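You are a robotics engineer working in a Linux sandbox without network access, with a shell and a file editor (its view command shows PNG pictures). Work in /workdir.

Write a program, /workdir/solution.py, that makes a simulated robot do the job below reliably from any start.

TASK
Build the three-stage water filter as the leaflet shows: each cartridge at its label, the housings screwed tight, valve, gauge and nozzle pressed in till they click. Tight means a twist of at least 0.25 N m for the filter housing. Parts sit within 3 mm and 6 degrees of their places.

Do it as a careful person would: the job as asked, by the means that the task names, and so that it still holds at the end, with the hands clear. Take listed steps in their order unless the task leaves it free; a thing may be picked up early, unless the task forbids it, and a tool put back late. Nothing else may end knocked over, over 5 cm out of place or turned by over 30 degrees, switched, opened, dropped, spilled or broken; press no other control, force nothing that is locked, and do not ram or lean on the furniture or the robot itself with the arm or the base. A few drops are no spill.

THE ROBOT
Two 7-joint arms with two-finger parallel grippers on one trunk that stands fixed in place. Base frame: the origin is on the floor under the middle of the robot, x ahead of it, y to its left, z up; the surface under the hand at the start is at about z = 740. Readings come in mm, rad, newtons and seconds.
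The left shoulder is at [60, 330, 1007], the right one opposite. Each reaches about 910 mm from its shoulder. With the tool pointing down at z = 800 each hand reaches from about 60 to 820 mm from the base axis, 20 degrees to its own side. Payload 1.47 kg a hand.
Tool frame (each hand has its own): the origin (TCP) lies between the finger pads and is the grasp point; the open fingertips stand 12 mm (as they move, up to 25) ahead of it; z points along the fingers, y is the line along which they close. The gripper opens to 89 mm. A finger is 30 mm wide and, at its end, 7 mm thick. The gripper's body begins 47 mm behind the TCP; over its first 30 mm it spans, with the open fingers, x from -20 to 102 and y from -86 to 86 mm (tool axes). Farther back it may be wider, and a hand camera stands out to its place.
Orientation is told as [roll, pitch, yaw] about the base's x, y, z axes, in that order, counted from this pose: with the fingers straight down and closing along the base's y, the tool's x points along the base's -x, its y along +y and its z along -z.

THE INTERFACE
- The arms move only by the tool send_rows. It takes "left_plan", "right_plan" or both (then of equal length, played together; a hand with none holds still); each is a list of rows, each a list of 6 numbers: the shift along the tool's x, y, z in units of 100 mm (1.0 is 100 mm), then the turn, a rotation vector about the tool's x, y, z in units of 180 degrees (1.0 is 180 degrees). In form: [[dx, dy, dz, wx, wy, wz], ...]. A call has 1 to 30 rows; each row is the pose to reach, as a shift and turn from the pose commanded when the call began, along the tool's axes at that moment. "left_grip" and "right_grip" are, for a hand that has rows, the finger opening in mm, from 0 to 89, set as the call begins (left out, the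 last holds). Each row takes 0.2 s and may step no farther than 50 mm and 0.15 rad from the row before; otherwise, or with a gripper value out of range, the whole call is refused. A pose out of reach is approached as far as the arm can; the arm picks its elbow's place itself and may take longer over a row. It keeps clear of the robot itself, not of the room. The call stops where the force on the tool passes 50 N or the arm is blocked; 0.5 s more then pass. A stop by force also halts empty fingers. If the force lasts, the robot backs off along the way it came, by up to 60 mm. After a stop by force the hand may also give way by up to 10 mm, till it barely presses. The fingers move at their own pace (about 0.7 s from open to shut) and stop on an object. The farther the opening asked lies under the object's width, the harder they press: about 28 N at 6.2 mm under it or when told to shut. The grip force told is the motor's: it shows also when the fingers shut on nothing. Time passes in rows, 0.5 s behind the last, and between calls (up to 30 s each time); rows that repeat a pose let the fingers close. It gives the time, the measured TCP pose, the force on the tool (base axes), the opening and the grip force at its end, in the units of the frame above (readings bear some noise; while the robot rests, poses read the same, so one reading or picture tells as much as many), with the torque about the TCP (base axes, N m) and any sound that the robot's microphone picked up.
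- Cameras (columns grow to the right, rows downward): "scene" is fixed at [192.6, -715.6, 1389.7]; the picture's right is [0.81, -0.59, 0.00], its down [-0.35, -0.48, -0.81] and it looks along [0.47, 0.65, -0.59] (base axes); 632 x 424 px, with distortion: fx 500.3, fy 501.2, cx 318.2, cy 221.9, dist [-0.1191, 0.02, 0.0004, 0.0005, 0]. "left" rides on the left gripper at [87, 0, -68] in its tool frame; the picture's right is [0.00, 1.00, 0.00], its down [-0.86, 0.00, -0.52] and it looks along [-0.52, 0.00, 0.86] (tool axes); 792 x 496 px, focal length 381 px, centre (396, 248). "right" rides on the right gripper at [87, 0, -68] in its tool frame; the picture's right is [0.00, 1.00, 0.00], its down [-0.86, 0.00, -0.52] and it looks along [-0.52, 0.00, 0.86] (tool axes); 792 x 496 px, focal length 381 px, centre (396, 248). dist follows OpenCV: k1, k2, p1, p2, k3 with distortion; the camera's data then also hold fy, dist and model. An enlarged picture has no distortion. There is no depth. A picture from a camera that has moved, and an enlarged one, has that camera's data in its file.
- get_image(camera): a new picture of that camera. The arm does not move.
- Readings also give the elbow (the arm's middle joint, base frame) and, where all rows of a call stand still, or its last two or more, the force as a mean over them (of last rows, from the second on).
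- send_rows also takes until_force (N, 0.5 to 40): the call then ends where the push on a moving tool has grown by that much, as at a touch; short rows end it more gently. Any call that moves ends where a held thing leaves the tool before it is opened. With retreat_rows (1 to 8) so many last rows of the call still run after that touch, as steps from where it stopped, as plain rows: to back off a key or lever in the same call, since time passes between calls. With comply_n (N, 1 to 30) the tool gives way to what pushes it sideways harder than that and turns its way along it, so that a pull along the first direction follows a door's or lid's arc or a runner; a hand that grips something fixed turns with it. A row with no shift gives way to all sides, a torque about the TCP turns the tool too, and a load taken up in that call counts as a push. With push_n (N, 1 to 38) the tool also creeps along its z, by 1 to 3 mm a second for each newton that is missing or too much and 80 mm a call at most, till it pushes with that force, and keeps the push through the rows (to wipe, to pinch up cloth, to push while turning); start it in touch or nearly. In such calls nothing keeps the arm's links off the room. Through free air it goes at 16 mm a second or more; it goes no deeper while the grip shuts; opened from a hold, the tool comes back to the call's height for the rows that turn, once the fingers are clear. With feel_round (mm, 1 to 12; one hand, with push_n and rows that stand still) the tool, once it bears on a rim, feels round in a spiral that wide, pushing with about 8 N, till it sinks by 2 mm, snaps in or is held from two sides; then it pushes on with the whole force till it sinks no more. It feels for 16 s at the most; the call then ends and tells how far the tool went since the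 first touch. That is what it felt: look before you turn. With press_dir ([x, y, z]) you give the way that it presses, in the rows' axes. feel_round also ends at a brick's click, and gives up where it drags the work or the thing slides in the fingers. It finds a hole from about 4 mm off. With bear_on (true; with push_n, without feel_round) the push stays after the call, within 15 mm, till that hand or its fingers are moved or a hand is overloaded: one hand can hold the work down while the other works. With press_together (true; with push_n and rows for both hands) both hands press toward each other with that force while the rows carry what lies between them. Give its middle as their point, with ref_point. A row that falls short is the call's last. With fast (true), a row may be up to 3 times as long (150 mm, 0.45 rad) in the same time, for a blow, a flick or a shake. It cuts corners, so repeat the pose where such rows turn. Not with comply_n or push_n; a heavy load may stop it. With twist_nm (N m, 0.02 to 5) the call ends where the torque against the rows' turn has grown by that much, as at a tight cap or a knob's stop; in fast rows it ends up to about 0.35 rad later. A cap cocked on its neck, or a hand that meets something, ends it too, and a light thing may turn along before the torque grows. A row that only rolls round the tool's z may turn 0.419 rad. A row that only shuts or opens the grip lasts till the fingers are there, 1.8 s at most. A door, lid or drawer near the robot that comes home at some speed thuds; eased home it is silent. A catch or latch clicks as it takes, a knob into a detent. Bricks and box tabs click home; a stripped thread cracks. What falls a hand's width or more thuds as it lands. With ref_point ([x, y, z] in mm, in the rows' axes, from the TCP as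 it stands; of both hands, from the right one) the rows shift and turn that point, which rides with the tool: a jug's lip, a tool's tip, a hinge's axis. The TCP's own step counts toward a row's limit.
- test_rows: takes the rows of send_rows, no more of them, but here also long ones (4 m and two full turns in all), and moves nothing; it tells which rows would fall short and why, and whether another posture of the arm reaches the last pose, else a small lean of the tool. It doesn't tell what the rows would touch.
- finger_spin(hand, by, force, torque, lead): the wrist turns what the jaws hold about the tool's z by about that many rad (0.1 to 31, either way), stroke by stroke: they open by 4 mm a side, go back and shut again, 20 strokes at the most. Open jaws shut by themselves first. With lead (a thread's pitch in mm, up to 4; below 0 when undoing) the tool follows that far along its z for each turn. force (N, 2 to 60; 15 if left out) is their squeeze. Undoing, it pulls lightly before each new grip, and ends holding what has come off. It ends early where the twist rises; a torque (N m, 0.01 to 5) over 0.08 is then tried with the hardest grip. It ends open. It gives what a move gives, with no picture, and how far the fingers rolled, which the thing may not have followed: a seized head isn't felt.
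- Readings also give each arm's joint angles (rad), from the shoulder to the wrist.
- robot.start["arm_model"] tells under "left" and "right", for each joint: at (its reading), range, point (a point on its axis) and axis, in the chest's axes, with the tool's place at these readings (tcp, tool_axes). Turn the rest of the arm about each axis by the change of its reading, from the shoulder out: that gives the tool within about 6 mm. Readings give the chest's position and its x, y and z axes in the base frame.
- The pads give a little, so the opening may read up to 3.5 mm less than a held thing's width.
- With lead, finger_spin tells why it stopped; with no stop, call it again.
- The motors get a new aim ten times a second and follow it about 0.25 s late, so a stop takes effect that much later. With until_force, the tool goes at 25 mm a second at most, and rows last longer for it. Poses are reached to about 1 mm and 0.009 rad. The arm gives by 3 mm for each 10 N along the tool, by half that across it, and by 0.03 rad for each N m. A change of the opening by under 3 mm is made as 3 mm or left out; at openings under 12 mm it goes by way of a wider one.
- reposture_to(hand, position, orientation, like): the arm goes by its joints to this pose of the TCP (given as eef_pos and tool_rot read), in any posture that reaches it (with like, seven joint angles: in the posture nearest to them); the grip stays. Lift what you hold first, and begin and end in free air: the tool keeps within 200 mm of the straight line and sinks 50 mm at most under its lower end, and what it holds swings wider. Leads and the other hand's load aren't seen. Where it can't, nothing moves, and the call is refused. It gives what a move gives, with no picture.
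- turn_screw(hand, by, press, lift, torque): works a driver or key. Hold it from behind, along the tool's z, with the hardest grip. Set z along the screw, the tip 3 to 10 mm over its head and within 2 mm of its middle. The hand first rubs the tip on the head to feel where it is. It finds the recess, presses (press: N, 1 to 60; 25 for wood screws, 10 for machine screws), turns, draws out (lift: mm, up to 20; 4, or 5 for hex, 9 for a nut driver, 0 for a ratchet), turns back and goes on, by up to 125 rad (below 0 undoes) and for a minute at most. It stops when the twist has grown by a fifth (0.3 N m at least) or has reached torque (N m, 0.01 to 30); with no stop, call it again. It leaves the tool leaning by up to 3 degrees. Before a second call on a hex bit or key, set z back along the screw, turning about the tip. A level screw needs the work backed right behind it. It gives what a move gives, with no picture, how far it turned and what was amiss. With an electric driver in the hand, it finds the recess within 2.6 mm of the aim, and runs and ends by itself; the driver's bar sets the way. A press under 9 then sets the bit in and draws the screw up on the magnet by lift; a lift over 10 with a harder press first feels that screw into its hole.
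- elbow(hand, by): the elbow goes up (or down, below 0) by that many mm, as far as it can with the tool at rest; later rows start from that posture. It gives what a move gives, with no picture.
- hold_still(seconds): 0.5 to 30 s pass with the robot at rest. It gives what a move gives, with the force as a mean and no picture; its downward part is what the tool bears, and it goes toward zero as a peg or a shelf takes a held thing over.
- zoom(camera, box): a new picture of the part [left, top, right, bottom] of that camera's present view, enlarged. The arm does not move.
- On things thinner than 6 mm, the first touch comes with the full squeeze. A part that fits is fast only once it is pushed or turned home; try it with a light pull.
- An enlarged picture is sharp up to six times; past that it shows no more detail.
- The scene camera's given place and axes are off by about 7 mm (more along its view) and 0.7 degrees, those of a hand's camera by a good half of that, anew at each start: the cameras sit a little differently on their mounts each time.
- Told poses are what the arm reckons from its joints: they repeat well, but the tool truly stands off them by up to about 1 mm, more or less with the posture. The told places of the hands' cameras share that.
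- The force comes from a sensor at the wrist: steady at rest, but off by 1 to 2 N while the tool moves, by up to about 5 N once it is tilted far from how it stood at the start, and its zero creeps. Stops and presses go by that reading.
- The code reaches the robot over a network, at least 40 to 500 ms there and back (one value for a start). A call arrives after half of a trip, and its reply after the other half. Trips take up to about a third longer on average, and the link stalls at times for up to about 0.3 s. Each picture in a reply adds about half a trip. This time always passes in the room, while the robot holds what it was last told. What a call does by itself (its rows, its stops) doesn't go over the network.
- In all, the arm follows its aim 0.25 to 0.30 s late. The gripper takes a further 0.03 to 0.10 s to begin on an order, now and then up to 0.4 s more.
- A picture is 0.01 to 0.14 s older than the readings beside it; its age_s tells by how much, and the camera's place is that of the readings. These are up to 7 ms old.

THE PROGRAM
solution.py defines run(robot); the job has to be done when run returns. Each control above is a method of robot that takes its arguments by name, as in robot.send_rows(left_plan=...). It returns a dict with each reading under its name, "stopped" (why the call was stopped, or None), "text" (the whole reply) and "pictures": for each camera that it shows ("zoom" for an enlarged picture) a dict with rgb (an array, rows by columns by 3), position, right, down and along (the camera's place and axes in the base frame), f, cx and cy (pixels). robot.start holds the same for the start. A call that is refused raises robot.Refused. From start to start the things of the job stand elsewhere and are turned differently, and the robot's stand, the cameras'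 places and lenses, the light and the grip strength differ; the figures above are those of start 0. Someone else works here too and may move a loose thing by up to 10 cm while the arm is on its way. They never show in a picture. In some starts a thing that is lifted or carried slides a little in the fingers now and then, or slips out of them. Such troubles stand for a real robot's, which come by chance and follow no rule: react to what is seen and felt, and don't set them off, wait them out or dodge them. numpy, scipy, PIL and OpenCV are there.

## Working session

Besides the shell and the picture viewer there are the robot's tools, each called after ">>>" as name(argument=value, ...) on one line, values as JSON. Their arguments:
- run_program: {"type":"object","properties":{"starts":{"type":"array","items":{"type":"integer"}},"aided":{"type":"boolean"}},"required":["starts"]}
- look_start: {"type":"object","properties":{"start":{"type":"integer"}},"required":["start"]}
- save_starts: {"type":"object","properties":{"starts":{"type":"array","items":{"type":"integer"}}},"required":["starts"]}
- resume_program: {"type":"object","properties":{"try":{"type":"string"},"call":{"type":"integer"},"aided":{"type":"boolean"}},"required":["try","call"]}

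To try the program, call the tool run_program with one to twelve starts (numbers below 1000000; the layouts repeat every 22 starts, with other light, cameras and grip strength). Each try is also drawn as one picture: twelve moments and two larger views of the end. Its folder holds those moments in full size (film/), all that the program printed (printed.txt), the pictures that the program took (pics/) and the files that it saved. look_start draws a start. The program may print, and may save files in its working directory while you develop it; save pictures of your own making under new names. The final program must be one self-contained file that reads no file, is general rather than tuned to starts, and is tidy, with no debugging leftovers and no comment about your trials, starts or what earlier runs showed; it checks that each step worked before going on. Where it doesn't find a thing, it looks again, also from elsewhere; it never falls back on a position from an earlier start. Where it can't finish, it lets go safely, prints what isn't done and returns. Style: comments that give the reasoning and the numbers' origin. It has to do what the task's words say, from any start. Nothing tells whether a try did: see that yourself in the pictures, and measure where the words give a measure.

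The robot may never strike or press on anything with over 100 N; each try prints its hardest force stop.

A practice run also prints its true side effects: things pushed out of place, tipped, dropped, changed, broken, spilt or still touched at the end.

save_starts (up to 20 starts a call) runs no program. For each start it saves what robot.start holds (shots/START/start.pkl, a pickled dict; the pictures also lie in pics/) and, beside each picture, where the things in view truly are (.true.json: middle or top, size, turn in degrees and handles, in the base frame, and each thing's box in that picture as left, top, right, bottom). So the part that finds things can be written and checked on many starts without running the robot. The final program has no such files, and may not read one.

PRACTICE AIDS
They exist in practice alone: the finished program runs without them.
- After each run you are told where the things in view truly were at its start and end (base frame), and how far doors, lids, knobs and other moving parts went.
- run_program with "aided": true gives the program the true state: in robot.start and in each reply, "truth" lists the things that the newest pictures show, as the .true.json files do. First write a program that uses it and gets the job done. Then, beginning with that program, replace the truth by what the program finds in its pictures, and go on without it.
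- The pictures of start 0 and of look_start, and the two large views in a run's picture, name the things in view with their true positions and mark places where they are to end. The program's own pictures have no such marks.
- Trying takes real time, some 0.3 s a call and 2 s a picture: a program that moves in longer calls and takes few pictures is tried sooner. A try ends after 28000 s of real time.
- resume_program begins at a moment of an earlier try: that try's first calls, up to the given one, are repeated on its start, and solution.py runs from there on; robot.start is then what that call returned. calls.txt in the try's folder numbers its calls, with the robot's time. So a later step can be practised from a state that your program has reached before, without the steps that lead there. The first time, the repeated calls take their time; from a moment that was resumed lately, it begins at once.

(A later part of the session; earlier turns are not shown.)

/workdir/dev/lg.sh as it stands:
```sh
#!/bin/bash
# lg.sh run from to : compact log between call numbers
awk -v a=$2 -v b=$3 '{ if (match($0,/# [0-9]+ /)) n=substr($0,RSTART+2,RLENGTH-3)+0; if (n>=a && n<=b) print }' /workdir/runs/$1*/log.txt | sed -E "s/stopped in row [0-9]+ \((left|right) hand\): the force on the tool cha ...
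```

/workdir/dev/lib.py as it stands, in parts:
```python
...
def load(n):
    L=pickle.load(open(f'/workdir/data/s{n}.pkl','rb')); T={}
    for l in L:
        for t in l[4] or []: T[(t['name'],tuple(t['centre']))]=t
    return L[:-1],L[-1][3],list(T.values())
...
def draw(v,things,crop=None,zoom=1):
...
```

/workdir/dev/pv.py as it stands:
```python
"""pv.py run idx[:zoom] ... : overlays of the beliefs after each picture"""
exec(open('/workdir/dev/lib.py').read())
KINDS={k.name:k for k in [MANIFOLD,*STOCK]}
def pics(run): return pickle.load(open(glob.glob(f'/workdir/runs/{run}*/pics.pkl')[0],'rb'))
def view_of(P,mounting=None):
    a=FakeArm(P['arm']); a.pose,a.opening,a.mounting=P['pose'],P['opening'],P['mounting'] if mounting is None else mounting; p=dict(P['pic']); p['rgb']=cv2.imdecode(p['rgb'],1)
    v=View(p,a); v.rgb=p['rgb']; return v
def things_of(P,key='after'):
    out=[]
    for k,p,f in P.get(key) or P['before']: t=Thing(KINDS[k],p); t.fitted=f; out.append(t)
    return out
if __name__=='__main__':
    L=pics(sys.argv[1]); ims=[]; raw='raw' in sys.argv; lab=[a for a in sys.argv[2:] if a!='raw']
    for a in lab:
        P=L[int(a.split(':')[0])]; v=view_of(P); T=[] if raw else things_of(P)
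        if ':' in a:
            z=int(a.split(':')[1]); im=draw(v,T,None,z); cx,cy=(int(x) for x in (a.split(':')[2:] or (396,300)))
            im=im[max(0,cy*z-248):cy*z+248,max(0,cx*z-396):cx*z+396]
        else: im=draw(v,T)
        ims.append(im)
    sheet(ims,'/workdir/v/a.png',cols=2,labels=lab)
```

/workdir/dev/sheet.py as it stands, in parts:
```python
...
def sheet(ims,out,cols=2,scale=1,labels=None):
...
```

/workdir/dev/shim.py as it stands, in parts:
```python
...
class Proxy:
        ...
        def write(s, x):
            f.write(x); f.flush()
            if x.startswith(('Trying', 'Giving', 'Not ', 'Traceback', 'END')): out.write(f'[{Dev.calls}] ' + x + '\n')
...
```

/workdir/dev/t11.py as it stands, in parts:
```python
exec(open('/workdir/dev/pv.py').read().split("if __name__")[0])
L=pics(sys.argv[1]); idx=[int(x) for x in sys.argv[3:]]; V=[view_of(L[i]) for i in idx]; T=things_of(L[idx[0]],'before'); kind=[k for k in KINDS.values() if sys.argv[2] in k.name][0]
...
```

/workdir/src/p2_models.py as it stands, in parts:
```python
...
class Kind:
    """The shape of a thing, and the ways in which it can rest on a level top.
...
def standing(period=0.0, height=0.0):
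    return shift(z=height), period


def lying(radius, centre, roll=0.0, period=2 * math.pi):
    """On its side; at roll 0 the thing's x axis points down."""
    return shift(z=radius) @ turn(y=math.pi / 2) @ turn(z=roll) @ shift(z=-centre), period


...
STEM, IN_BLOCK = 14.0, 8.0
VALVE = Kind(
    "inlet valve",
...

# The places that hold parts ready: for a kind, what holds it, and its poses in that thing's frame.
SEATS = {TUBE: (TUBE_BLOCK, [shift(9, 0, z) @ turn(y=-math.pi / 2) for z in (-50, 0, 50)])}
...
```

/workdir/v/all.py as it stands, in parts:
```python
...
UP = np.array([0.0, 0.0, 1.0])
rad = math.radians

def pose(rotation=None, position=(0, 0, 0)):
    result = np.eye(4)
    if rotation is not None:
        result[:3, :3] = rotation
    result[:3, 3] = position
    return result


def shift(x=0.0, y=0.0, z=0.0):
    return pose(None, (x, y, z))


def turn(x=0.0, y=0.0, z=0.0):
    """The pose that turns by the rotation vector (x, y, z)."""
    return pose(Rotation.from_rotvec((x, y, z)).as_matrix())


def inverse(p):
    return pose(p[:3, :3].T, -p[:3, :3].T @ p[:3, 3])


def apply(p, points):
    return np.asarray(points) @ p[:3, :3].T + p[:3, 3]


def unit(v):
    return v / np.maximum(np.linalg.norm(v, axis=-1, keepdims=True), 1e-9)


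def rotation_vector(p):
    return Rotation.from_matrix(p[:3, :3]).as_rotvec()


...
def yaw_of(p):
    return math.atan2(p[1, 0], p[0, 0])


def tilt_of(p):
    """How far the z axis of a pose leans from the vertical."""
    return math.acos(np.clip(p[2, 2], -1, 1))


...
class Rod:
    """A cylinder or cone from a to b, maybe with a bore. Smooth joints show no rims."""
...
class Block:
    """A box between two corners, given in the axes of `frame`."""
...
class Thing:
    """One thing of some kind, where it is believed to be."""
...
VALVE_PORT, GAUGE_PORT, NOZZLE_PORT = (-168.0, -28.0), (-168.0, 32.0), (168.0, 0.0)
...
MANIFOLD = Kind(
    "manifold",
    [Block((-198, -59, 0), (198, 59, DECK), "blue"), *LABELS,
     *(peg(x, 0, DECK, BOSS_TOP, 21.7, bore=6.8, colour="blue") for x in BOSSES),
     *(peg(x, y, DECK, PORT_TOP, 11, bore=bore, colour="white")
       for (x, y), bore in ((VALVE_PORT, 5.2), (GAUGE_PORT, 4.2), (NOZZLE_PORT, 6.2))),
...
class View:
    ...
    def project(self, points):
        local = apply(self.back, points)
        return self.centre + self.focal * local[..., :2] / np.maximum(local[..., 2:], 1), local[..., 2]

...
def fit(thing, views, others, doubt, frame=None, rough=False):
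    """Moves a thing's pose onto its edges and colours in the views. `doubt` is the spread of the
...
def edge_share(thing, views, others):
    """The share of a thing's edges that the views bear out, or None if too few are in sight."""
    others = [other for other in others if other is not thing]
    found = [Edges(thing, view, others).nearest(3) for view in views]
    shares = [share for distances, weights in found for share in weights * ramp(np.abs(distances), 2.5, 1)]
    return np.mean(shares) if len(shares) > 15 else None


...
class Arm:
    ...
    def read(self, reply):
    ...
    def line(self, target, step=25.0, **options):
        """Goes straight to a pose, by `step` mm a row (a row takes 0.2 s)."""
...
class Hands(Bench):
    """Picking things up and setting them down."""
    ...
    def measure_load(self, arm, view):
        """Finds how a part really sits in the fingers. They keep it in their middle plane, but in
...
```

```bash
cd /workdir; dev/lg.sh 037 500 900 'repo|send [0-9]+ \[|\{g|mouth|> meas|picture' | cut -c1-200
```

```text
 < come_to left lean 50/40 cost 0.3 w 26 o 40 back 0/0 err [-0.1 -0. 0.3] tilt 90/90 yaw -128/-128.0
 # 509 1329s L send 28 {u: 5} [429.6 7.9 769.2] F [ 1.1 -2.8 -0.5] Tz 0.24 w 40.2 
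 # 511 1333s L send 10 {u: 14} [430. 8.5 798.7] F [ 1. -2.7 -1.1] Tz 0.22 w 26.2 
> insert inlet valve
 < measure_load [611. 137. 814.5] share 0.38 err [0.4 0.2 0.5] tilt 1/0 yaw -55/32.0
 < measure_load [612.5 138.4 795.4] share 0.43 err [-0.2 -1.2 0.4] tilt 0/1 yaw -68/32.0
 > lower
 # 521 1350s L send 9 {u: 3.5} [629.8 151.1 831.6] F [-1.3 -0.2 1.3] Tz 0.14 w 26.2 TOUCH
 # 522 1352s L send 4 {u: 3.5} [629.8 151.1 831.6] F [-1.2 -0.2 1.4] Tz 0.14 w 26.2 TOUCH
 # 523 1369s L send 2 {'push_n': 9, 'feel_round': 4} [626.1 147.6 825.3] F [-7.2 -0.8 7.7] Tz 0.08 w 26.2 ['the left tool went since the first touch: [-4.1, -3.7, -6.0]']
 # 525 1372s L send 2 {u: 3.5} [626. 147.7 826.7] F [-4. -1.3 3.2] Tz 0.12 w 26.2 TOUCH
 # 526 1373s L send 1 {u: 3.5} [625.9 147.6 826.7] F [-6.1 -1.6 3.9] Tz 0.1 w 26.2 
TRUTH [{'name': 'inlet valve', 'centre': [612.0, 132.0, 814.0], 'size': [19.0, 26.0, 64.0], 'yaw': 35.0, 'tilt': 6, 'foot_top_z': [781.0, 847.0]}]
press 0 [ 0.2 -0.1 0. ] rot [-0. 3. -0.9] F [-2.2 1.3 2.3] give [-0.5 0.1 0.8] False
press 1 [ 0.4 -0.1 -0.1] rot [-0.3 4.3 -1.6] F [-3.2 1.9 5.6] give [-0.4 0. 2. ] False
press 2 [-0.1 0.1 -0.3] rot [-3.8 -8.8 -7.2] F [-2.6 1.5 6.3] give [-0.7 0.1 3.2] False
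press 3 [ 0.4 0.1 -1.4] rot [-4. -1.5 -4.8] F [-4.8 2.3 8.9] give [-0.8 0.3 4.1] False
press 4 [ 0.6 0.3 -4.2] rot [-4.3 5.7 1.7] F [-4.3 2.9 8.8] give [-0.5 0.7 3.1] False
press 5 [ 0.5 0.1 -4. ] rot [ 3.8 -3.3 -2. ] F [-4. 3.2 9.4] give [-0.3 1.2 4.8] False
press 6 [ 0.5 0.1 -4. ] rot [ 3.8 -3.3 -4. ] F [-4.9 3.8 12.3] give [0.1 1.7 6.8] False
press 7 [ 0.6 0.3 -4.1] rot [-1.5 -1.7 -3.1] F [-5.5 5.2 15.5] give [0.7 2.5 8.4] False
TRUTH [{'name': 'inlet valve', 'centre': [613.0, 133.0, 810.0], 'size': [19.0, 26.0, 64.0], 'yaw': 34.0, 'tilt': 5, 'foot_top_z': [777.0, 843.0]}]
TRUTH [{'name': 'inlet valve', 'centre': [613.0, 133.0, 810.0], 'size': [19.0, 26.0, 64.0], 'yaw': 34.0, 'tilt': 4, 'foot_top_z': [777.0, 843.0]}]
# 547 1399s L send 18 {u: 5} [612.8 138.2 856.6] F [ 0. -0.2 0.2] w 26.2 
press 0 [0.1 0.5 0. ] rot [-7.2 0.8 -0. ] F [-0.5 0.7 3.6] give [1.1 0.2 4.7] False
press 1 [ 0.2 -0.1 -0.1] rot [0.8 1.8 2. ] F [-0.4 1.5 5.8] give [2. 0.2 7.4] False
press 2 [-0.1 -0.1 -0.2] rot [-3.4 -2.9 1. ] F [-0.2 1.3 9.3] give [ 3.3 0.2 10.1] False
press 3 [-0.3 -0.3 -0.3] rot [-3.5 -8.3 1. ] F [ 0.1 1.7 12.5] give [ 4.3 -0. 12.8] False
press 4 [-0.3 -0.4 -0.5] rot [-0.8 -1.8 5. ] F [ 0.8 1.2 14.7] give [ 5.4 -0.4 15.4] False
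press 5 [-0.5 -0.8 -0.7] rot [2.7 6.5 0. ] F [ 0.2 1.5 19.3] give [ 6.4 -1.3 18. ] False
press 6 [-0.8 -0.7 -0.8] rot [-0.7 3.5 0. ] F [ 0.3 -0.3 22.5] give [ 7. -2.3 20.7] False
press 7 [-0.1 0.8 -2.8] rot [-0.7 3.5 0. ] F [ 0.6 0.6 23.1] give [ 8.1 -1.9 21.5] False
press 8 [-0.6 0.8 -2.9] rot [-0.8 -1.8 2. ] F [ 1. 1.4 26. ] give [ 8.9 -1.4 24.2] False
press 9 [-0.5 0.3 -3.1] rot [6.5 2.7 5. ] F [ 0.9 2.2 30.1] give [ 9.8 -1.4 26.8] False
press 10 [-0.1 2.5 -7.2] rot [-0.9 5.8 1. ] F [ 2.6 3.4 28.1] give [10.9 1. 25.5] True
TRUTH [{'name': 'inlet valve', 'centre': [614.0, 134.0, 804.0], 'size': [19.0, 26.0, 64.0], 'yaw': 33.0, 'tilt': 2, 'foot_top_z': [772.0, 837.0]}]
> take pressure gauge
 > come_to pressure gauge
 gone? pressure gauge False moved 2.8 err [-0.6 0.6 0. ] tilt 0/0 yaw -0/-117.0
 < come_to right lean 40/40 cost 1.4 w 38 o 52 back 0/0 err [-0.6 0.6 0. ] tilt 0/0 yaw -0/-117.0
 # 572 1442s R send 28 {u: 5} [ 877.5 -149.2 790.4] F [0.5 0.8 0. ] Tz -0.09 w 52.5 
 # 575 1449s R send 10 {u: 14} [ 877.4 -149.2 817.7] F [ 0.4 1. -0.2] Tz -0.1 w 37.4 
> insert pressure gauge
 < measure_load [671.8 138.3 814.8] share 0.62 err [-1. 0.2 0.8] tilt 1/0 yaw -15/-132.0
 < measure_load [672.3 138.8 795.2] share 0.62 err [-0.8 -0.3 1.2] tilt 0/1 yaw -15/-132.0
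 > lower
 # 584 1464s R send 9 {u: 3.5} [666.2 139.4 827.6] F [ 0. 1.6 -0.5] Tz -0.08 w 37.4 TOUCH
 # 585 1465s R send 1 {u: 3.5} [666.2 139.4 827.7] F [-1.5 1.9 -0.2] Tz -0.13 w 37.4 
TRUTH [{'name': 'pressure gauge', 'centre': [672.0, 138.0, 802.0], 'size': [38.0, 38.0, 44.0], 'yaw': -132.0, 'tilt': 0, 'foot_top_z': [779.0, 824.0]}]
press 0 [0. 0. 0.2] rot [ 0.3 1. -1. ] F [-0.3 -0.4 0.5] give [-0.9 0.3 1.5] False
press 1 [ 0.1 0.1 -1. ] rot [ 1.6 -8.7 0.2] F [-3.3 -1.6 2.9] give [-1.3 0.6 3.1] False
press 2 [ 0.6 -0.1 -5.6] rot [ -0.3 -10.3 0.9] F [-2.6 -1.4 1.5] give [-1.6 0.8 1.3] False
press 3 [ 0.8 0. -6.1] rot [ 2.4 -5.8 2.2] F [-5. -2.2 4.8] give [-1.9 1.4 3.6] False
press 4 [ 0.6 -0.1 -6.5] rot [ 3.4 -8.1 1.5] F [-5.7 -2.5 7.1] give [-2.5 2.2 6. ] False
press 5 [ 0.8 -0.1 -6.5] rot [ 4.9 -2.3 -2.5] F [-8.8 -2.3 9.7] give [-3.2 3.3 8.8] False
press 6 [ 1.2 -0.1 -6.3] rot [ 1.8 6.8 -5. ] F [-8.9 -0.8 11.5] give [-3.3 4.6 11.8] False
press 7 [ 0.8 0. -6.8] rot [-2.7 -4.5 4.7] F [-7.5 1. 14.2] give [-3.6 6.2 14.1] False
TRUTH [{'name': 'pressure gauge', 'centre': [672.0, 138.0, 796.0], 'size': [38.0, 38.0, 44.0], 'yaw': -131.0, 'tilt': 2, 'foot_top_z': [773.0, 819.0]}]
TRUTH [{'name': 'pressure gauge', 'centre': [672.0, 138.0, 795.0], 'size': [38.0, 38.0, 44.0], 'yaw': -130.0, 'tilt': 0, 'foot_top_z': [773.0, 817.0]}]
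# 610 1499s L send 18 {u: 5} [673. 137.8 845. ] F [ 0. -0.3 0.1] w 21.7 
press 0 [ 0.1 -0.2 -0.8] rot [0. 0. 0.] F [-0.1 0.2 -0.1] give [ 1.1 -0.5 0.4] False
press 1 [-0.5 0.4 -2. ] rot [0. 0. 0.] F [ 0.1 -0.1 1.7] give [ 1.3 -0.4 1. ] False
press 2 [-1.2 0.4 -2. ] rot [ 3.6 -0.2 2. ] F [1.4 0. 4. ] give [ 1. -0.3 3.3] False
press 3 [-0.3 -0.1 -2.3] rot [2.6 1.5 2. ] F [-1.8 0.5 8.6] give [ 1.3 -0.5 5.8] False
press 4 [-0.1 0.1 -2.3] rot [-3.6 0.2 2. ] F [-2.2 1.4 11.3] give [ 1.9 -0.7 8.5] False
press 5 [-0.2 0. -2.4] rot [ 0.1 -2.2 3. ] F [-2.5 1. 14.6] give [ 2.3 -0.9 11.2] False
press 6 [ 0. 0. -2.5] rot [-0.9 -0.5 3. ] F [-4.4 1.9 18.9] give [ 3. -1.2 13.9] False
press 7 [-0.1 0.1 -2.5] rot [-0.7 -2.7 3. ] F [-5. 1.7 22.4] give [ 3.5 -1.4 16.7] False
press 8 [-0.2 0.6 -3.4] rot [-3.4 3.8 2. ] F [-4.5 1.6 23.9] give [ 3.9 -1. 18.6] True
TRUTH [{'name': 'pressure gauge', 'centre': [672.0, 138.0, 794.0], 'size': [38.0, 38.0, 44.0], 'yaw': -130.0, 'tilt': 0, 'foot_top_z': [772.0, 816.0]}]
> take outlet nozzle
 > come_to outlet nozzle
 < come_to right lean 50/40 cost 0.4 w 19 o 33 back 0/45 err [-0.7 -1.2 0.4] tilt 90/90 yaw -99/-96.0
 # 654 1572s R send 28 {u: 5} [ 886.4 -245.3 769.2] F [0.6 0.7 0. ] Tz -0.11 w 33.2 
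 # 656 1576s R send 10 {u: 14} [ 886.5 -245.2 798.8] F [ 0.3 0.8 -0.9] Tz -0.13 w 18.5 
> insert outlet nozzle
 < measure_load [ 641.2 -197.7 815.5] share 0.38 err [ 0.1 -0.5 -0.1] tilt 1/1 yaw -166/-165.0
 < measure_load [ 641.2 -198. 794.3] share 0.41 err [ 0.2 0.4 -0.2] tilt 0/0 yaw -167/-165.0
 > lower
 # 665 1589s R send 9 {u: 3.5} [ 649.3 -215.8 824.2] F [0.2 0. 0. ] Tz 0.06 w 18.5 TOUCH
 # 666 1591s R send 4 {u: 3.5} [ 648.9 -215.9 823.2] F [-0.2 0.3 -0.1] Tz 0.08 w 18.5 TOUCH
 # 667 1592s R send 3 {u: 3.5} [ 648.9 -215.9 823.4] F [-0.6 0.3 0.1] Tz 0.1 w 18.5 TOUCH
 # 668 1608s R send 2 {'push_n': 9, 'feel_round': 4} [ 648.7 -215.3 817.5] F [0. 0.4 1. ] w 18.5 stopped in row 2 (right hand): it sank and bears again, or is held from two sides
 # 670 1610s R send 1 {u: 3.5} [ 648.8 -215. 818.7] F [ 0.6 0.4 -6.5] Tz 0.07 w 18.5 
TRUTH [{'name': 'outlet nozzle', 'centre': [629.0, -200.0, 819.0], 'size': [39.0, 19.0, 81.0], 'yaw': -163.0, 'tilt': 3, 'foot_top_z': [778.0, 861.0]}]
press 0 [ 0. -0.2 -0.1] rot [ 2. -1.5 1.1] F [0.5 1.3 3.8] give [ 0.3 0.8 -0.3] False
press 1 [ 0.1 -0.9 -0.4] rot [12.3 2.8 -0.2] F [1.6 2.3 7.7] give [0.7 0.4 0.6] False
press 2 [ 0. -0.2 -0.2] rot [-3.7 2.3 -1.8] F [ 0.7 1.8 10.4] give [1. 0.5 2. ] False
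press 3 [-0.1 -0.2 -0.2] rot [-3.7 2.3 -1.8] F [ 0.9 1.4 11.7] give [1.3 0.4 3.2] False
press 4 [ 0. -0.6 -0.9] rot [ 6.1 5.4 -2.7] F [ 1.2 1.6 12.5] give [ 1.7 -0. 3.6] False
press 5 [-0.3 -0.3 -1.6] rot [-1.3 -1.7 -4.6] F [ 1.6 1.5 12.8] give [ 1.8 -0.3 3.8] False
press 6 [ 0.2 -0.2 -1.9] rot [0.6 4.8 1.2] F [ 1.4 0.2 13.7] give [ 2.4 -0.6 4.3] False
press 7 [ 0.1 -0.2 -1.9] rot [-1. 5.7 0.5] F [ 1.6 0.8 14.5] give [ 2.8 -0.9 4.9] False
TRUTH [{'name': 'outlet nozzle', 'centre': [629.0, -200.0, 819.0], 'size': [39.0, 19.0, 81.0], 'yaw': -163.0, 'tilt': 3, 'foot_top_z': [777.0, 860.0]}]
TRUTH [{'name': 'outlet nozzle', 'centre': [629.0, -200.0, 819.0], 'size': [39.0, 19.0, 81.0], 'yaw': -163.0, 'tilt': 3, 'foot_top_z': [777.0, 860.0]}]
# 692 1639s R send 18 {u: 5} [ 640.3 -198.2 850.7] F [0.5 0.1 0.1] w 22.4 
press 0 [-0.1 0. -0.1] rot [ 0.5 -1.9 -0. ] F [-0.6 0.4 3.4] give [0.3 0.4 3. ] False
press 1 [-0.4 0.5 -0.1] rot [-9.1 -4.7 2. ] F [-2.7 0.2 8.1] give [0.2 1.1 5.8] False
press 2 [ 0.3 0. -0.4] rot [-0.1 4.1 4. ] F [-3.8 0.3 9.9] give [0.5 1.6 8.3] False
press 3 [ 0.3 0. -0.9] rot [-0.1 4.1 4. ] F [-5.2 -0.1 14.3] give [ 1.1 2.3 10.6] False
press 4 [ 0.3 0. -1.2] rot [2.3 2.7 4. ] F [-5.3 0.3 16.9] give [ 1.7 3. 13.1] False
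press 5 [ 0.3 0.1 -1.7] rot [-2.7 -4.9 7. ] F [-5.9 0.8 20.7] give [ 2.4 3.7 15.4] False
press 6 [ 0.1 -0.4 -2.1] rot [ 0.6 -9.2 7. ] F [-5.2 2.1 22.8] give [ 2.9 4.1 17.8] False
press 7 [ 1. -0.4 -2.4] rot [-2.5 1.4 2. ] F [-4.7 2. 26.2] give [ 4.4 4.4 20.3] False
press 8 [ 0.4 0.1 -7. ] rot [-0. -7.3 2. ] F [-0.7 3.7 21.3] give [ 5.5 5.2 18.5] True
TRUTH [{'name': 'outlet nozzle', 'centre': [630.0, -201.0, 813.0], 'size': [39.0, 19.0, 81.0], 'yaw': -165.0, 'tilt': 0, 'foot_top_z': [772.0, 853.0]}]
END calls 706 t 1654 cpu 10 pics 28
```

```bash
cd /workdir && grep -c feel_round runs/034*/log.txt; grep feel_round runs/034*/log.txt | cut -c1-200; cat > dev/t12.py <<'E'
exec(open('/workdir/dev/pv.py').read().split("if __name__")[0])
L=pics('037'); Z=pickle.load(open(glob.glob('/workdir/runs/037*/zooms.pkl')[0],'rb'))
ims=[];lab=[]
for name,i,z in Z:
    if name!=sys.argv[1]: continue
    P=L[i]; v=view_of(P); T=things_of(P,'before'); man=T[0]
    port={'inlet valve':VALVE_PORT,'pressure gauge':GAUGE_PORT,'outlet nozzle':NOZZLE_PORT}[name]
    m=Thing(MANIFOLD,man.pose); fit(m,[v],T[1:],(0.8,0.8,0.5,0,0,0))
    foot=apply(m.pose,(*port,32)); d=unit((v.eye-foot)*(1,1,0)); r=np.cross(UP,d)
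    S=8; X,Y=np.meshgrid(np.arange(-35*S,35*S)/S,np.arange(90*S,-5*S,-1)/S)
    pts=foot+X[...,None]*r+Y[...,None]*UP
    loc=apply(v.back,pts); uv=np.array([z['cx'],z['cy']])-.5
    zf=pose(np.column_stack([z[n] for n in('right','down','along')]),z['position'])@v.arm.mounting
    loc=apply(inverse(zf),pts); uv=uv+z['f']*loc[...,:2]/loc[...,2:]
    im=cv2.remap(np.ascontiguousarray(z['rgb'][...,::-1]),uv.astype(np.float32),None,cv2.INTER_CUBIC)
    for y in range(0,90,10): cv2.line(im,(0,(90-y)*S),(70*S,(90-y)*S),(0,255,255),1); cv2.putText(im,str(y),(2,(90-y)*S-2),0,.5,(0,255,255))
    for x in range(-30,35,10): cv2.line(im,((35+x)*S,0),((35+x)*S,95*S),(0,255,255),1)
    ims.append(im); lab.append(f'{i} az {math.degrees(math.atan2(d[1],d[0])):.0f} el {math.degrees(math.atan2((v.eye-foot)[2]-40,np.linalg.norm((v.eye-foot)[:2]))):.0f}')
sheet(ims,'/workdir/v/a.png',cols=4,labels=lab)
E
python3 dev/t12.py 'inlet valve'
```

```text
3
    # 238 514s R send 2 {'push_n': 9, 'feel_round': 4} [637.5 -31.8 857.3] F [-0.6  0.1  1.1] Tz 0.02 w 12.9 stopped in row 2 (right hand): it sank and bears again, or is held from two sides; the comm
    # 263 565s R send 2 {'push_n': 9, 'feel_round': 4} [ 642.3 -122.5  857.3] F [-0.5  0.3  0.9] Tz -0.01 w 12.9 stopped in row 2 (right hand): it sank and bears again, or is held from two sides; the 
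    # 525 1360s L send 2 {'push_n': 9, 'feel_round': 4} [628.4 151.7 827.7] F [-1.2  0.1  2.8] Tz 0.11 w 26.2 stopped in row 2 (left hand): it sank and bears again, or is held from two sides; the commTraceback (most recent call last):
  File "/workdir/dev/t12.py", line 19, in <module>
    sheet(ims,'/workdir/v/a.png',cols=4,labels=lab)
    ~~~~~^^^^^^^^^^^^^^^^^^^^^^^^^^^^^^^^^^^^^^^^^^
  File "/workdir/dev/sheet.py", line 4, in sheet
    H=max(i.shape[0] for i in ims);W=max(i.shape[1] for i in ims)
ValueError: max() iterable argument is empty
```

View /workdir/v/a.png

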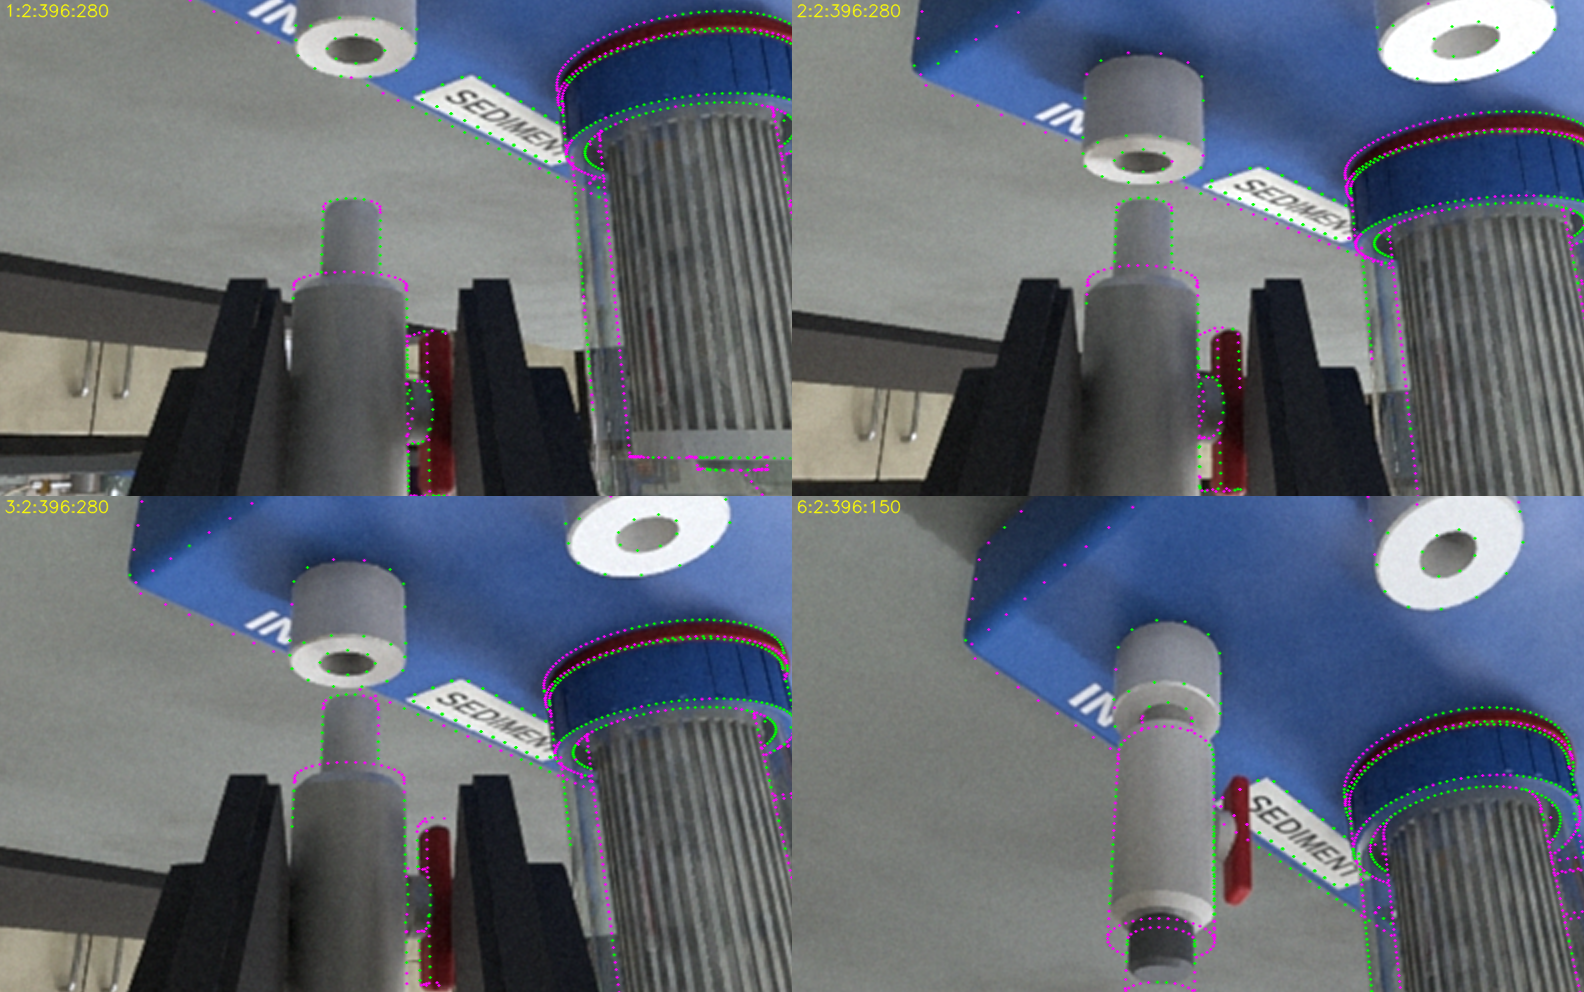

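```bash
cd /workdir && python3 -c "
import pickle,glob
Z=pickle.load(open(glob.glob('runs/037*/zooms.pkl')[0],'rb')); print([(a,b) for a,b,c in Z])"; grep picture runs/037*/log.txt | tr -s ' ' | tr '\n' ';'; python3 dev/t12.py 'pressure gauge'
```

```text
[('pressure gauge', 16), ('pressure gauge', 17), ('pressure gauge', 18), ('pressure gauge', 19)]
 # 508 picture 0 left come_to; # 517 picture 1 left insert; # 519 picture 2 left insert; # 527 picture 3 left lower; # 538 picture 4 left lower; # 542 picture 5 left insert;# 546 picture 6 left experiment;# 563 picture 7 left experiment; # 570 picture 8 right come_to; # 579 picture 9 right insert; # 581 picture 10 right insert; # 586 picture 11 right lower; # 597 picture 12 right lower; # 601 picture 13 right insert;# 608 picture 14 left experiment;# 623 picture 15 left experiment;# 627 picture 16 left experiment;# 633 picture 17 left experiment;# 638 picture 18 left experiment;# 644 picture 19 left experiment; # 652 picture 20 right come_to; # 661 picture 21 right insert; # 663 picture 22 right insert; # 671 picture 23 right lower; # 682 picture 24 right lower; # 687 picture 25 right insert;# 691 picture 26 right experiment;# 706 picture 27 right experiment;
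```

```bash
cd /workdir && cat > dev/t12.py <<'E'
exec(open('/workdir/dev/pv.py').read().split("if __name__")[0])
Z={i:z for n,i,z in pickle.load(open(glob.glob('/workdir/runs/037*/zooms.pkl')[0],'rb'))}
ims=[];lab=[]
for a in sys.argv[1:]:
    run,i,name,h=a.split(':'); i=int(i); P=pics(run)[i]; v=view_of(P); T=things_of(P,'before'); man=T[0]
    port={'v':VALVE_PORT,'g':GAUGE_PORT,'n':NOZZLE_PORT}[name]
    m=Thing(MANIFOLD,man.pose); fit(m,[v],T[1:],(0.8,0.8,0.5,0,0,0))
    foot=apply(m.pose,(*port,float(h))); d=unit((v.eye-foot)*(1,1,0)); r=np.cross(UP,d)
    S=8; X,Y=np.meshgrid(np.arange(-32*S,32*S)/S,np.arange(90*S,-5*S,-1)/S)
    pts=foot+X[...,None]*r+Y[...,None]*UP
    if run=='037' and i in Z:
        z=Z[i]; zf=pose(np.column_stack([z[n] for n in('right','down','along')]),z['position'])@v.arm.mounting
        loc=apply(inverse(zf),pts); uv=np.array([z['cx'],z['cy']])-.5+z['f']*loc[...,:2]/loc[...,2:]; rgb=z['rgb']
    else: uv=v.project(pts)[0]; rgb=v.rgb
    im=cv2.remap(np.ascontiguousarray(rgb[...,::-1]),uv.astype(np.float32),None,cv2.INTER_CUBIC)
    for y in range(0,90,10): cv2.line(im,(0,(90-y)*S),(70*S,(90-y)*S),(0,160,160),1); cv2.putText(im,str(y),(2,(90-y)*S-2),0,.5,(0,255,255))
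    for x in range(-30,35,10): cv2.line(im,((32+x)*S,0),((32+x)*S,95*S),(0,160,160),1)
    ims.append(im); lab.append(f'{a} az {math.degrees(math.atan2(d[1],d[0])):.0f} el {math.degrees(math.atan2((v.eye-foot)[2]-40,np.linalg.norm((v.eye-foot)[:2]))):.0f}')
sheet(ims,'/workdir/v/a.png',cols=4,labels=lab)
E
python3 dev/t12.py 036:5:v:37 036:6:v:37 037:24:n:37 037:25:n:37 037:16:g:32 037:17:g:32 037:18:g:32 037:11:g:40
```

```text
(no output)
```

View /workdir/v/a.png

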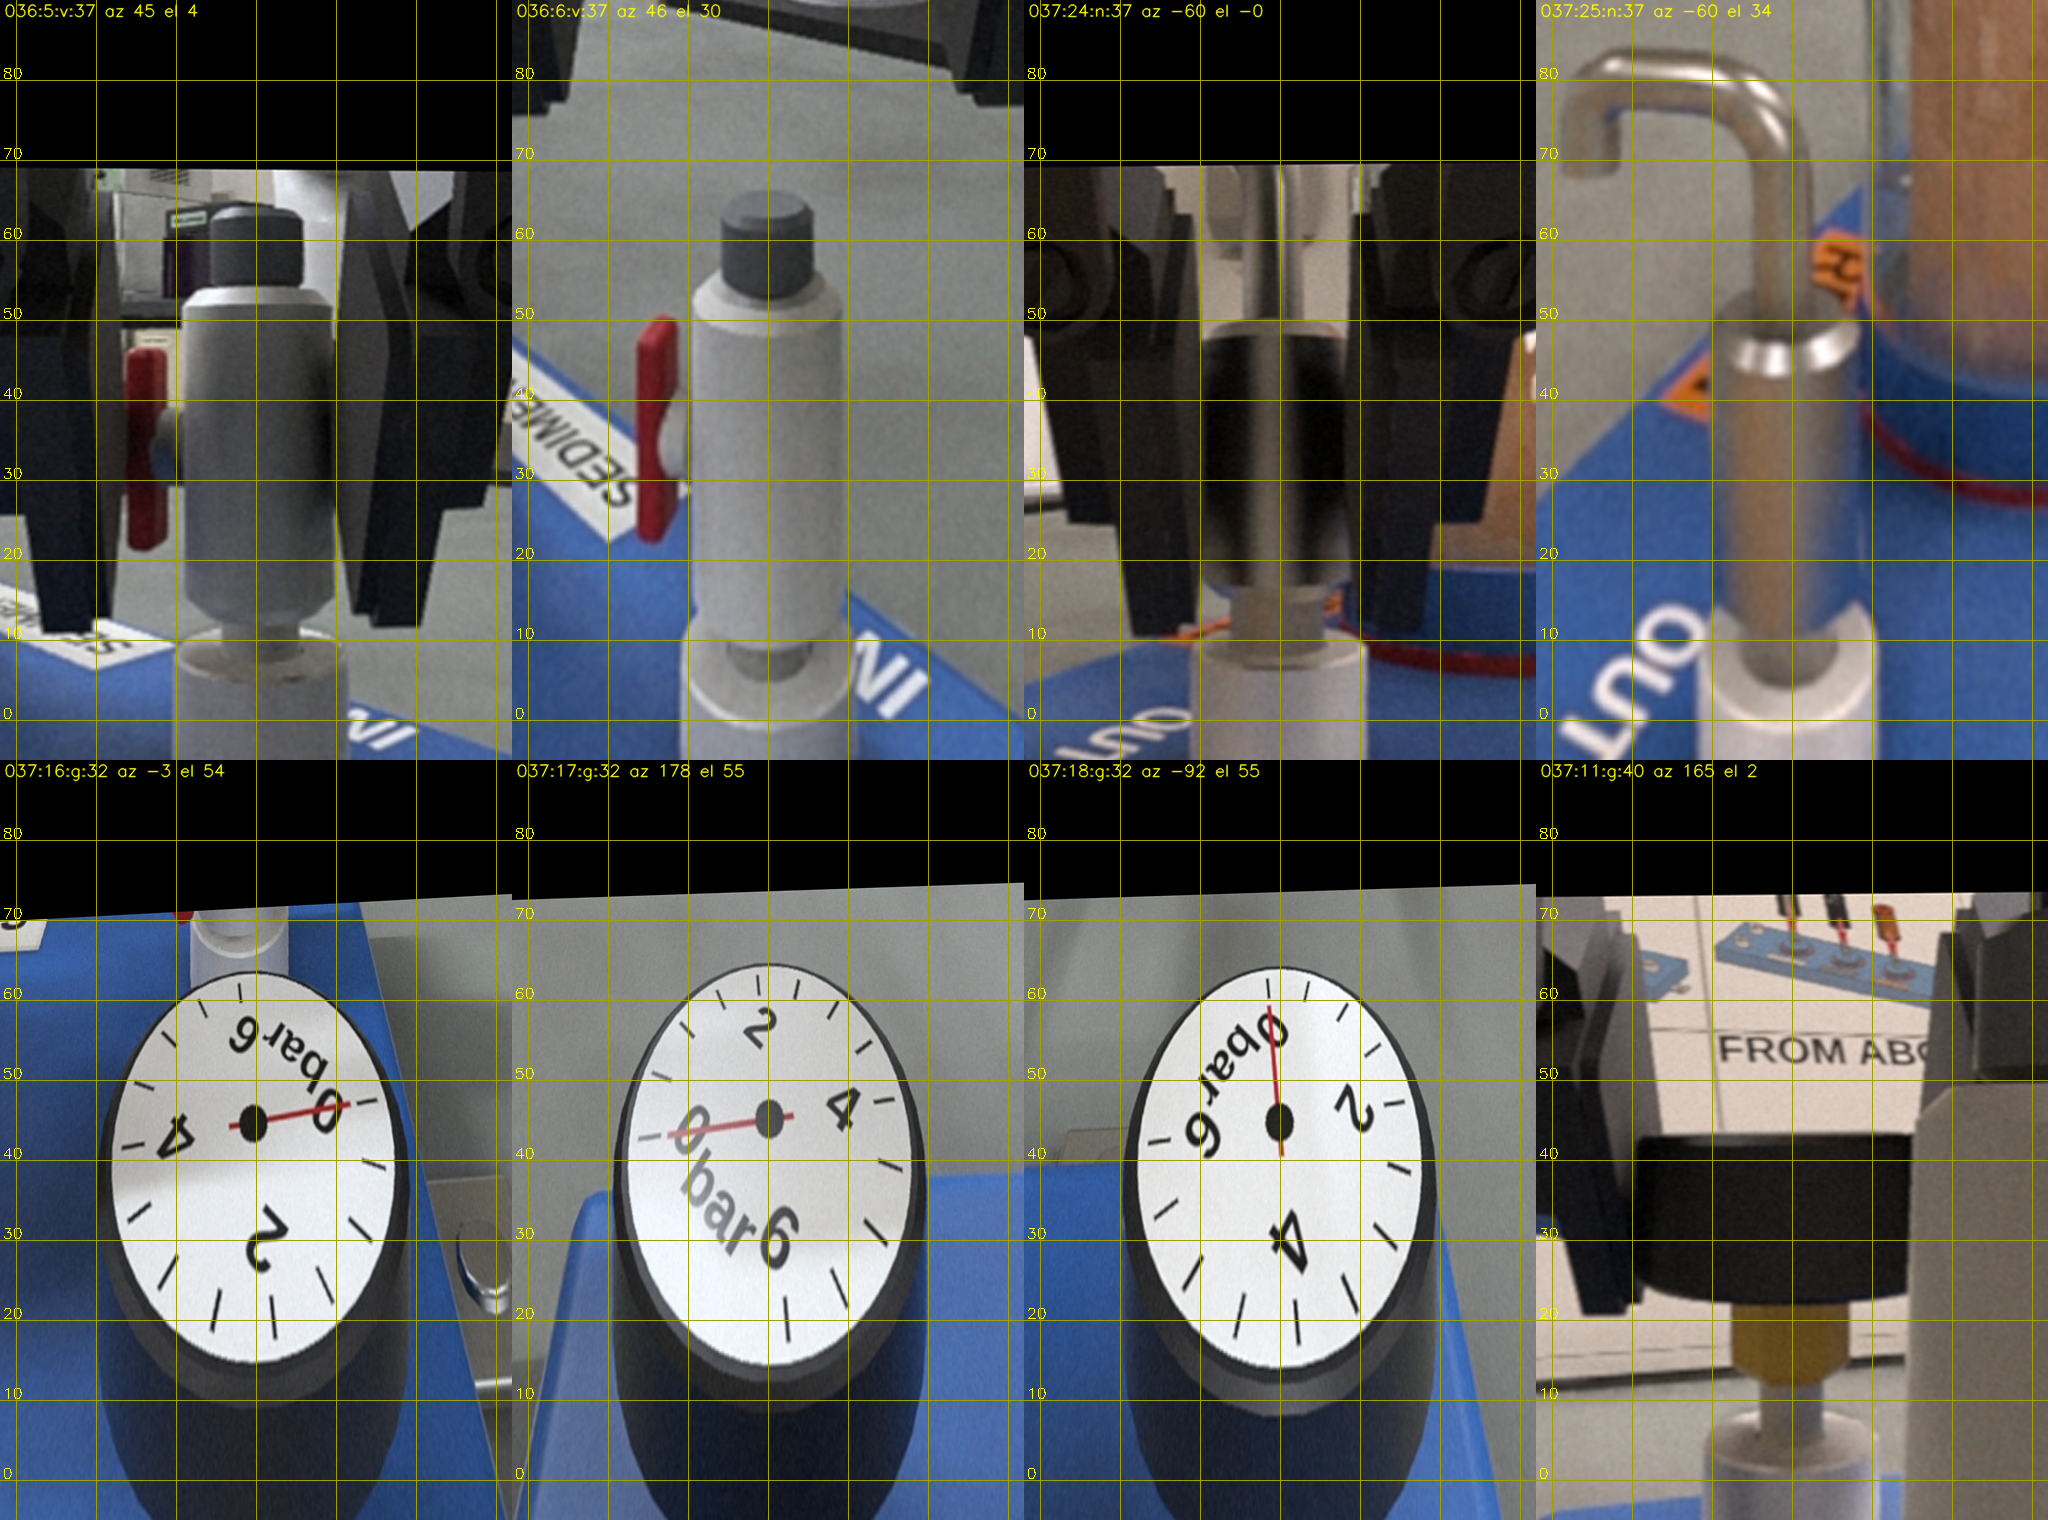

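```bash
cd /workdir && python3 - <<'E'
p='src/p2_models.py'; s=open(p).read()
a=s.index("VALVE = Kind("); b=s.index("# The places that hold parts ready")
s=s[:a]+'''

def barrel(low, high, colour=None):
    """The body of a fitting, with a chamfer at each end."""
    return [Rod(low, low + 1.8, 7.6, 9.4, colour=colour), Rod(low + 1.8, high - 1.8, 9.4, colour=colour, rims=False),
            Rod(high - 1.8, high, 9.4, 7.6, colour=colour)]


VALVE = Kind(
    "inlet valve",
    [Rod(0, STEM, 4.9, colour="white"), *barrel(STEM, 54, "white"), Rod(54, 63.6, 5.8),
     Rod((9, 0, 34), (12.6, 0, 34), 5), Block((12.6, -3.3, 22), (16.5, 3.3, 46), "red")],
    ("white", "red"),
    [*(lying(9.5, 34, rad(roll)) for roll in (72, -72, 130, -130, 180)), standing(2 * math.pi, IN_BLOCK)],
    holds=(38, 46, 30, 20))
GAUGE = Kind(
    "pressure gauge",
    [Rod(0, STEM, 3.9), Rod(STEM, 25, 7, colour="brass"), Rod(25, 43, 19, colour="dark"), Rod(43, 44, 17.3, colour="white")],
    ("dark", "white", "brass", "busy"),
    [standing(), standing(height=IN_BLOCK), lying(19, 35), (shift(z=44) @ turn(x=math.pi), 0.0)],
    holds=(42, 36))
SPOUT = [(0, 0, 50), (0, 0, 68), (3.3, 0, 74), (10, 0, 77), (19, 0, 77), (24.5, 0, 74.5), (26, 0, 70), (26, 0, 64.5)]
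NOZZLE = Kind(
    "outlet nozzle",
    [Rod(0, 16, 5.9), *barrel(16, 50),
     *(Rod(a, b, 3.8, rims=False) for a, b in zip(SPOUT, SPOUT[1:]))],
    (),
    [lying(9.5, 34, rad(78)), lying(9.5, 34, rad(-78)), standing(2 * math.pi, IN_BLOCK)],
    holds=(33, 40, 26, 18), gleam=[(0, 0, z) for z in range(3, 68, 5)] + SPOUT[1:] * 2)

'''+s[b:]
open(p,'w').write(s)
E
cat > dev/t13.py <<'E'
"""in-hand refits: t13.py run:idx,idx.. ..."""
exec(open('/workdir/dev/pv.py').read().split("if __name__")[0])
ims=[];lab=[]
for a in sys.argv[1:]:
    run,idx=a.split(':'); L=pics(run); held=None
    for i in map(int,idx.split(',')):
        P=L[i]; v=view_of(P); T=things_of(P,'before'); t=T[P['load']]; arm=v.arm
        if held is None: held=inverse(arm.pose)@t.pose; h0=held
        arm.load=t; arm.held=held; t.pose=arm.pose@held
        H=Hands.__new__(Hands); H.things=T; H.measure_load(arm,v); held=arm.held
        tr=min([x for x in P['truth'] if x['name']==t.kind.name],key=lambda x:np.linalg.norm(np.array(x['centre'])-t.middle))
        d=inverse(h0)@held
        print(a,i,'foot',t.pose[:3,3],'change',d[:3,3],np.degrees(rotation_vector(d)),'share %.2f'%edge_share(t,[v],T),'err',t.middle-tr['centre'],'tilt %.1f'%math.degrees(tilt_of(t.pose)),tr['tilt'],'yaw %.0f'%math.degrees(yaw_of(t.pose)),tr['yaw'],tr['foot_top_z'])
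        ims.append(draw(v,[t],(t.middle,330),3)); lab.append(f'{run}:{i}')
sheet(ims[:6],'/workdir/v/a.png',cols=3,labels=lab[:6])
E
python3 dev/t13.py 036:1,2,3 037:21,22 037:9,10 034:86,87,88 037:1,2
```

```text
036:1,2,3 1 foot [607.92 133.9  814.8 ] change [ 1.31 -5.97  0.64] [-5.47 -1.85 -9.67] share 0.55 err [0.36 0.79 0.6 ] tilt 5.6 2 yaw -70 32.0 [814.0, 879.0]
036:1,2,3 2 foot [612.58 138.06 795.71] change [ 0.96 -6.9   0.14] [ -5.82  -2.94 -27.99] share 0.49 err [-0.83  1.09  0.61] tilt 3.9 1 yaw -88 32.0 [795.0, 859.0]
036:1,2,3 3 foot [616.4  141.   797.37] change [ 1.8  -6.48  0.85] [ -5.89  -2.2  -12.12] share 0.50 err [0.35 0.58 0.17] tilt 0.3 5 yaw -72 32.0 [796.0, 861.0]
037:21,22 21 foot [ 639.9  -194.96  813.33] change [ 0.23 -3.45 -1.16] [-4.5  -0.95 -0.24] share 0.46 err [ 0.47 -0.53 -2.32] tilt 4.7 1 yaw -165 -165.0 [815.0, 896.0]
037:21,22 22 foot [ 639.98 -195.83  792.64] change [-0.06 -3.34 -0.61] [-4.46 -0.87 -0.61] share 0.46 err [ 0.58 -0.01 -1.95] tilt 4.3 0 yaw -166 -165.0 [794.0, 875.0]
037:9,10 9 foot [672.2  138.17 814.82] change [-0.1  -0.05  0.68] [ 0.1   0.66 -0.  ] share 0.68 err [-0.55  0.12  0.82] tilt 0.7 0 yaw -15 -132.0 [814.0, 858.0]
037:9,10 10 foot [672.77 138.7  795.16] change [-0.37  0.21  1.66] [0.02 0.8  0.  ] share 0.72 err [-0.18 -0.39  1.16] tilt 0.3 1 yaw -15 -132.0 [794.0, 839.0]
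034:86,87,88 86 foot [608.95 134.38 814.5 ] change [ 1.09 -5.42  0.28] [-5.23 -1.74 -9.68] share 0.53 err [0.32 0.22 0.3 ] tilt 5.5 2 yaw -70 32.0 [813.0, 878.0]
034:86,87,88 87 foot [609.82 134.54 796.36] change [ 1.21 -5.37  0.04] [-5.25 -1.8  -9.1 ] share 0.55 err [0.22 0.41 0.16] tilt 5.5 2 yaw -69 32.0 [795.0, 860.0]
034:86,87,88 88 foot [613.77 138.76 795.8 ] change [ 2.   -5.22  0.43] [-5.6  -1.29  5.99] share 0.55 err [0.3  0.15 0.56] tilt 3.5 0 yaw -54 32.0 [795.0, 859.0]
037:1,2 1 foot [611.   137.03 814.71] change [-0.13 -1.27 -0.21] [-1.34 -0.29 -8.97] share 0.49 err [-0.17  0.21  0.53] tilt 1.3 0 yaw -69 32.0 [814.0, 878.0]
037:1,2 2 foot [612.26 138.23 795.66] change [-0.16 -1.98 -0.26] [-2.02 -0.43 -9.19] share 0.48 err [ 0.06 -0.66  0.48] tilt 1.2 1 yaw -69 32.0 [795.0, 859.0]
```

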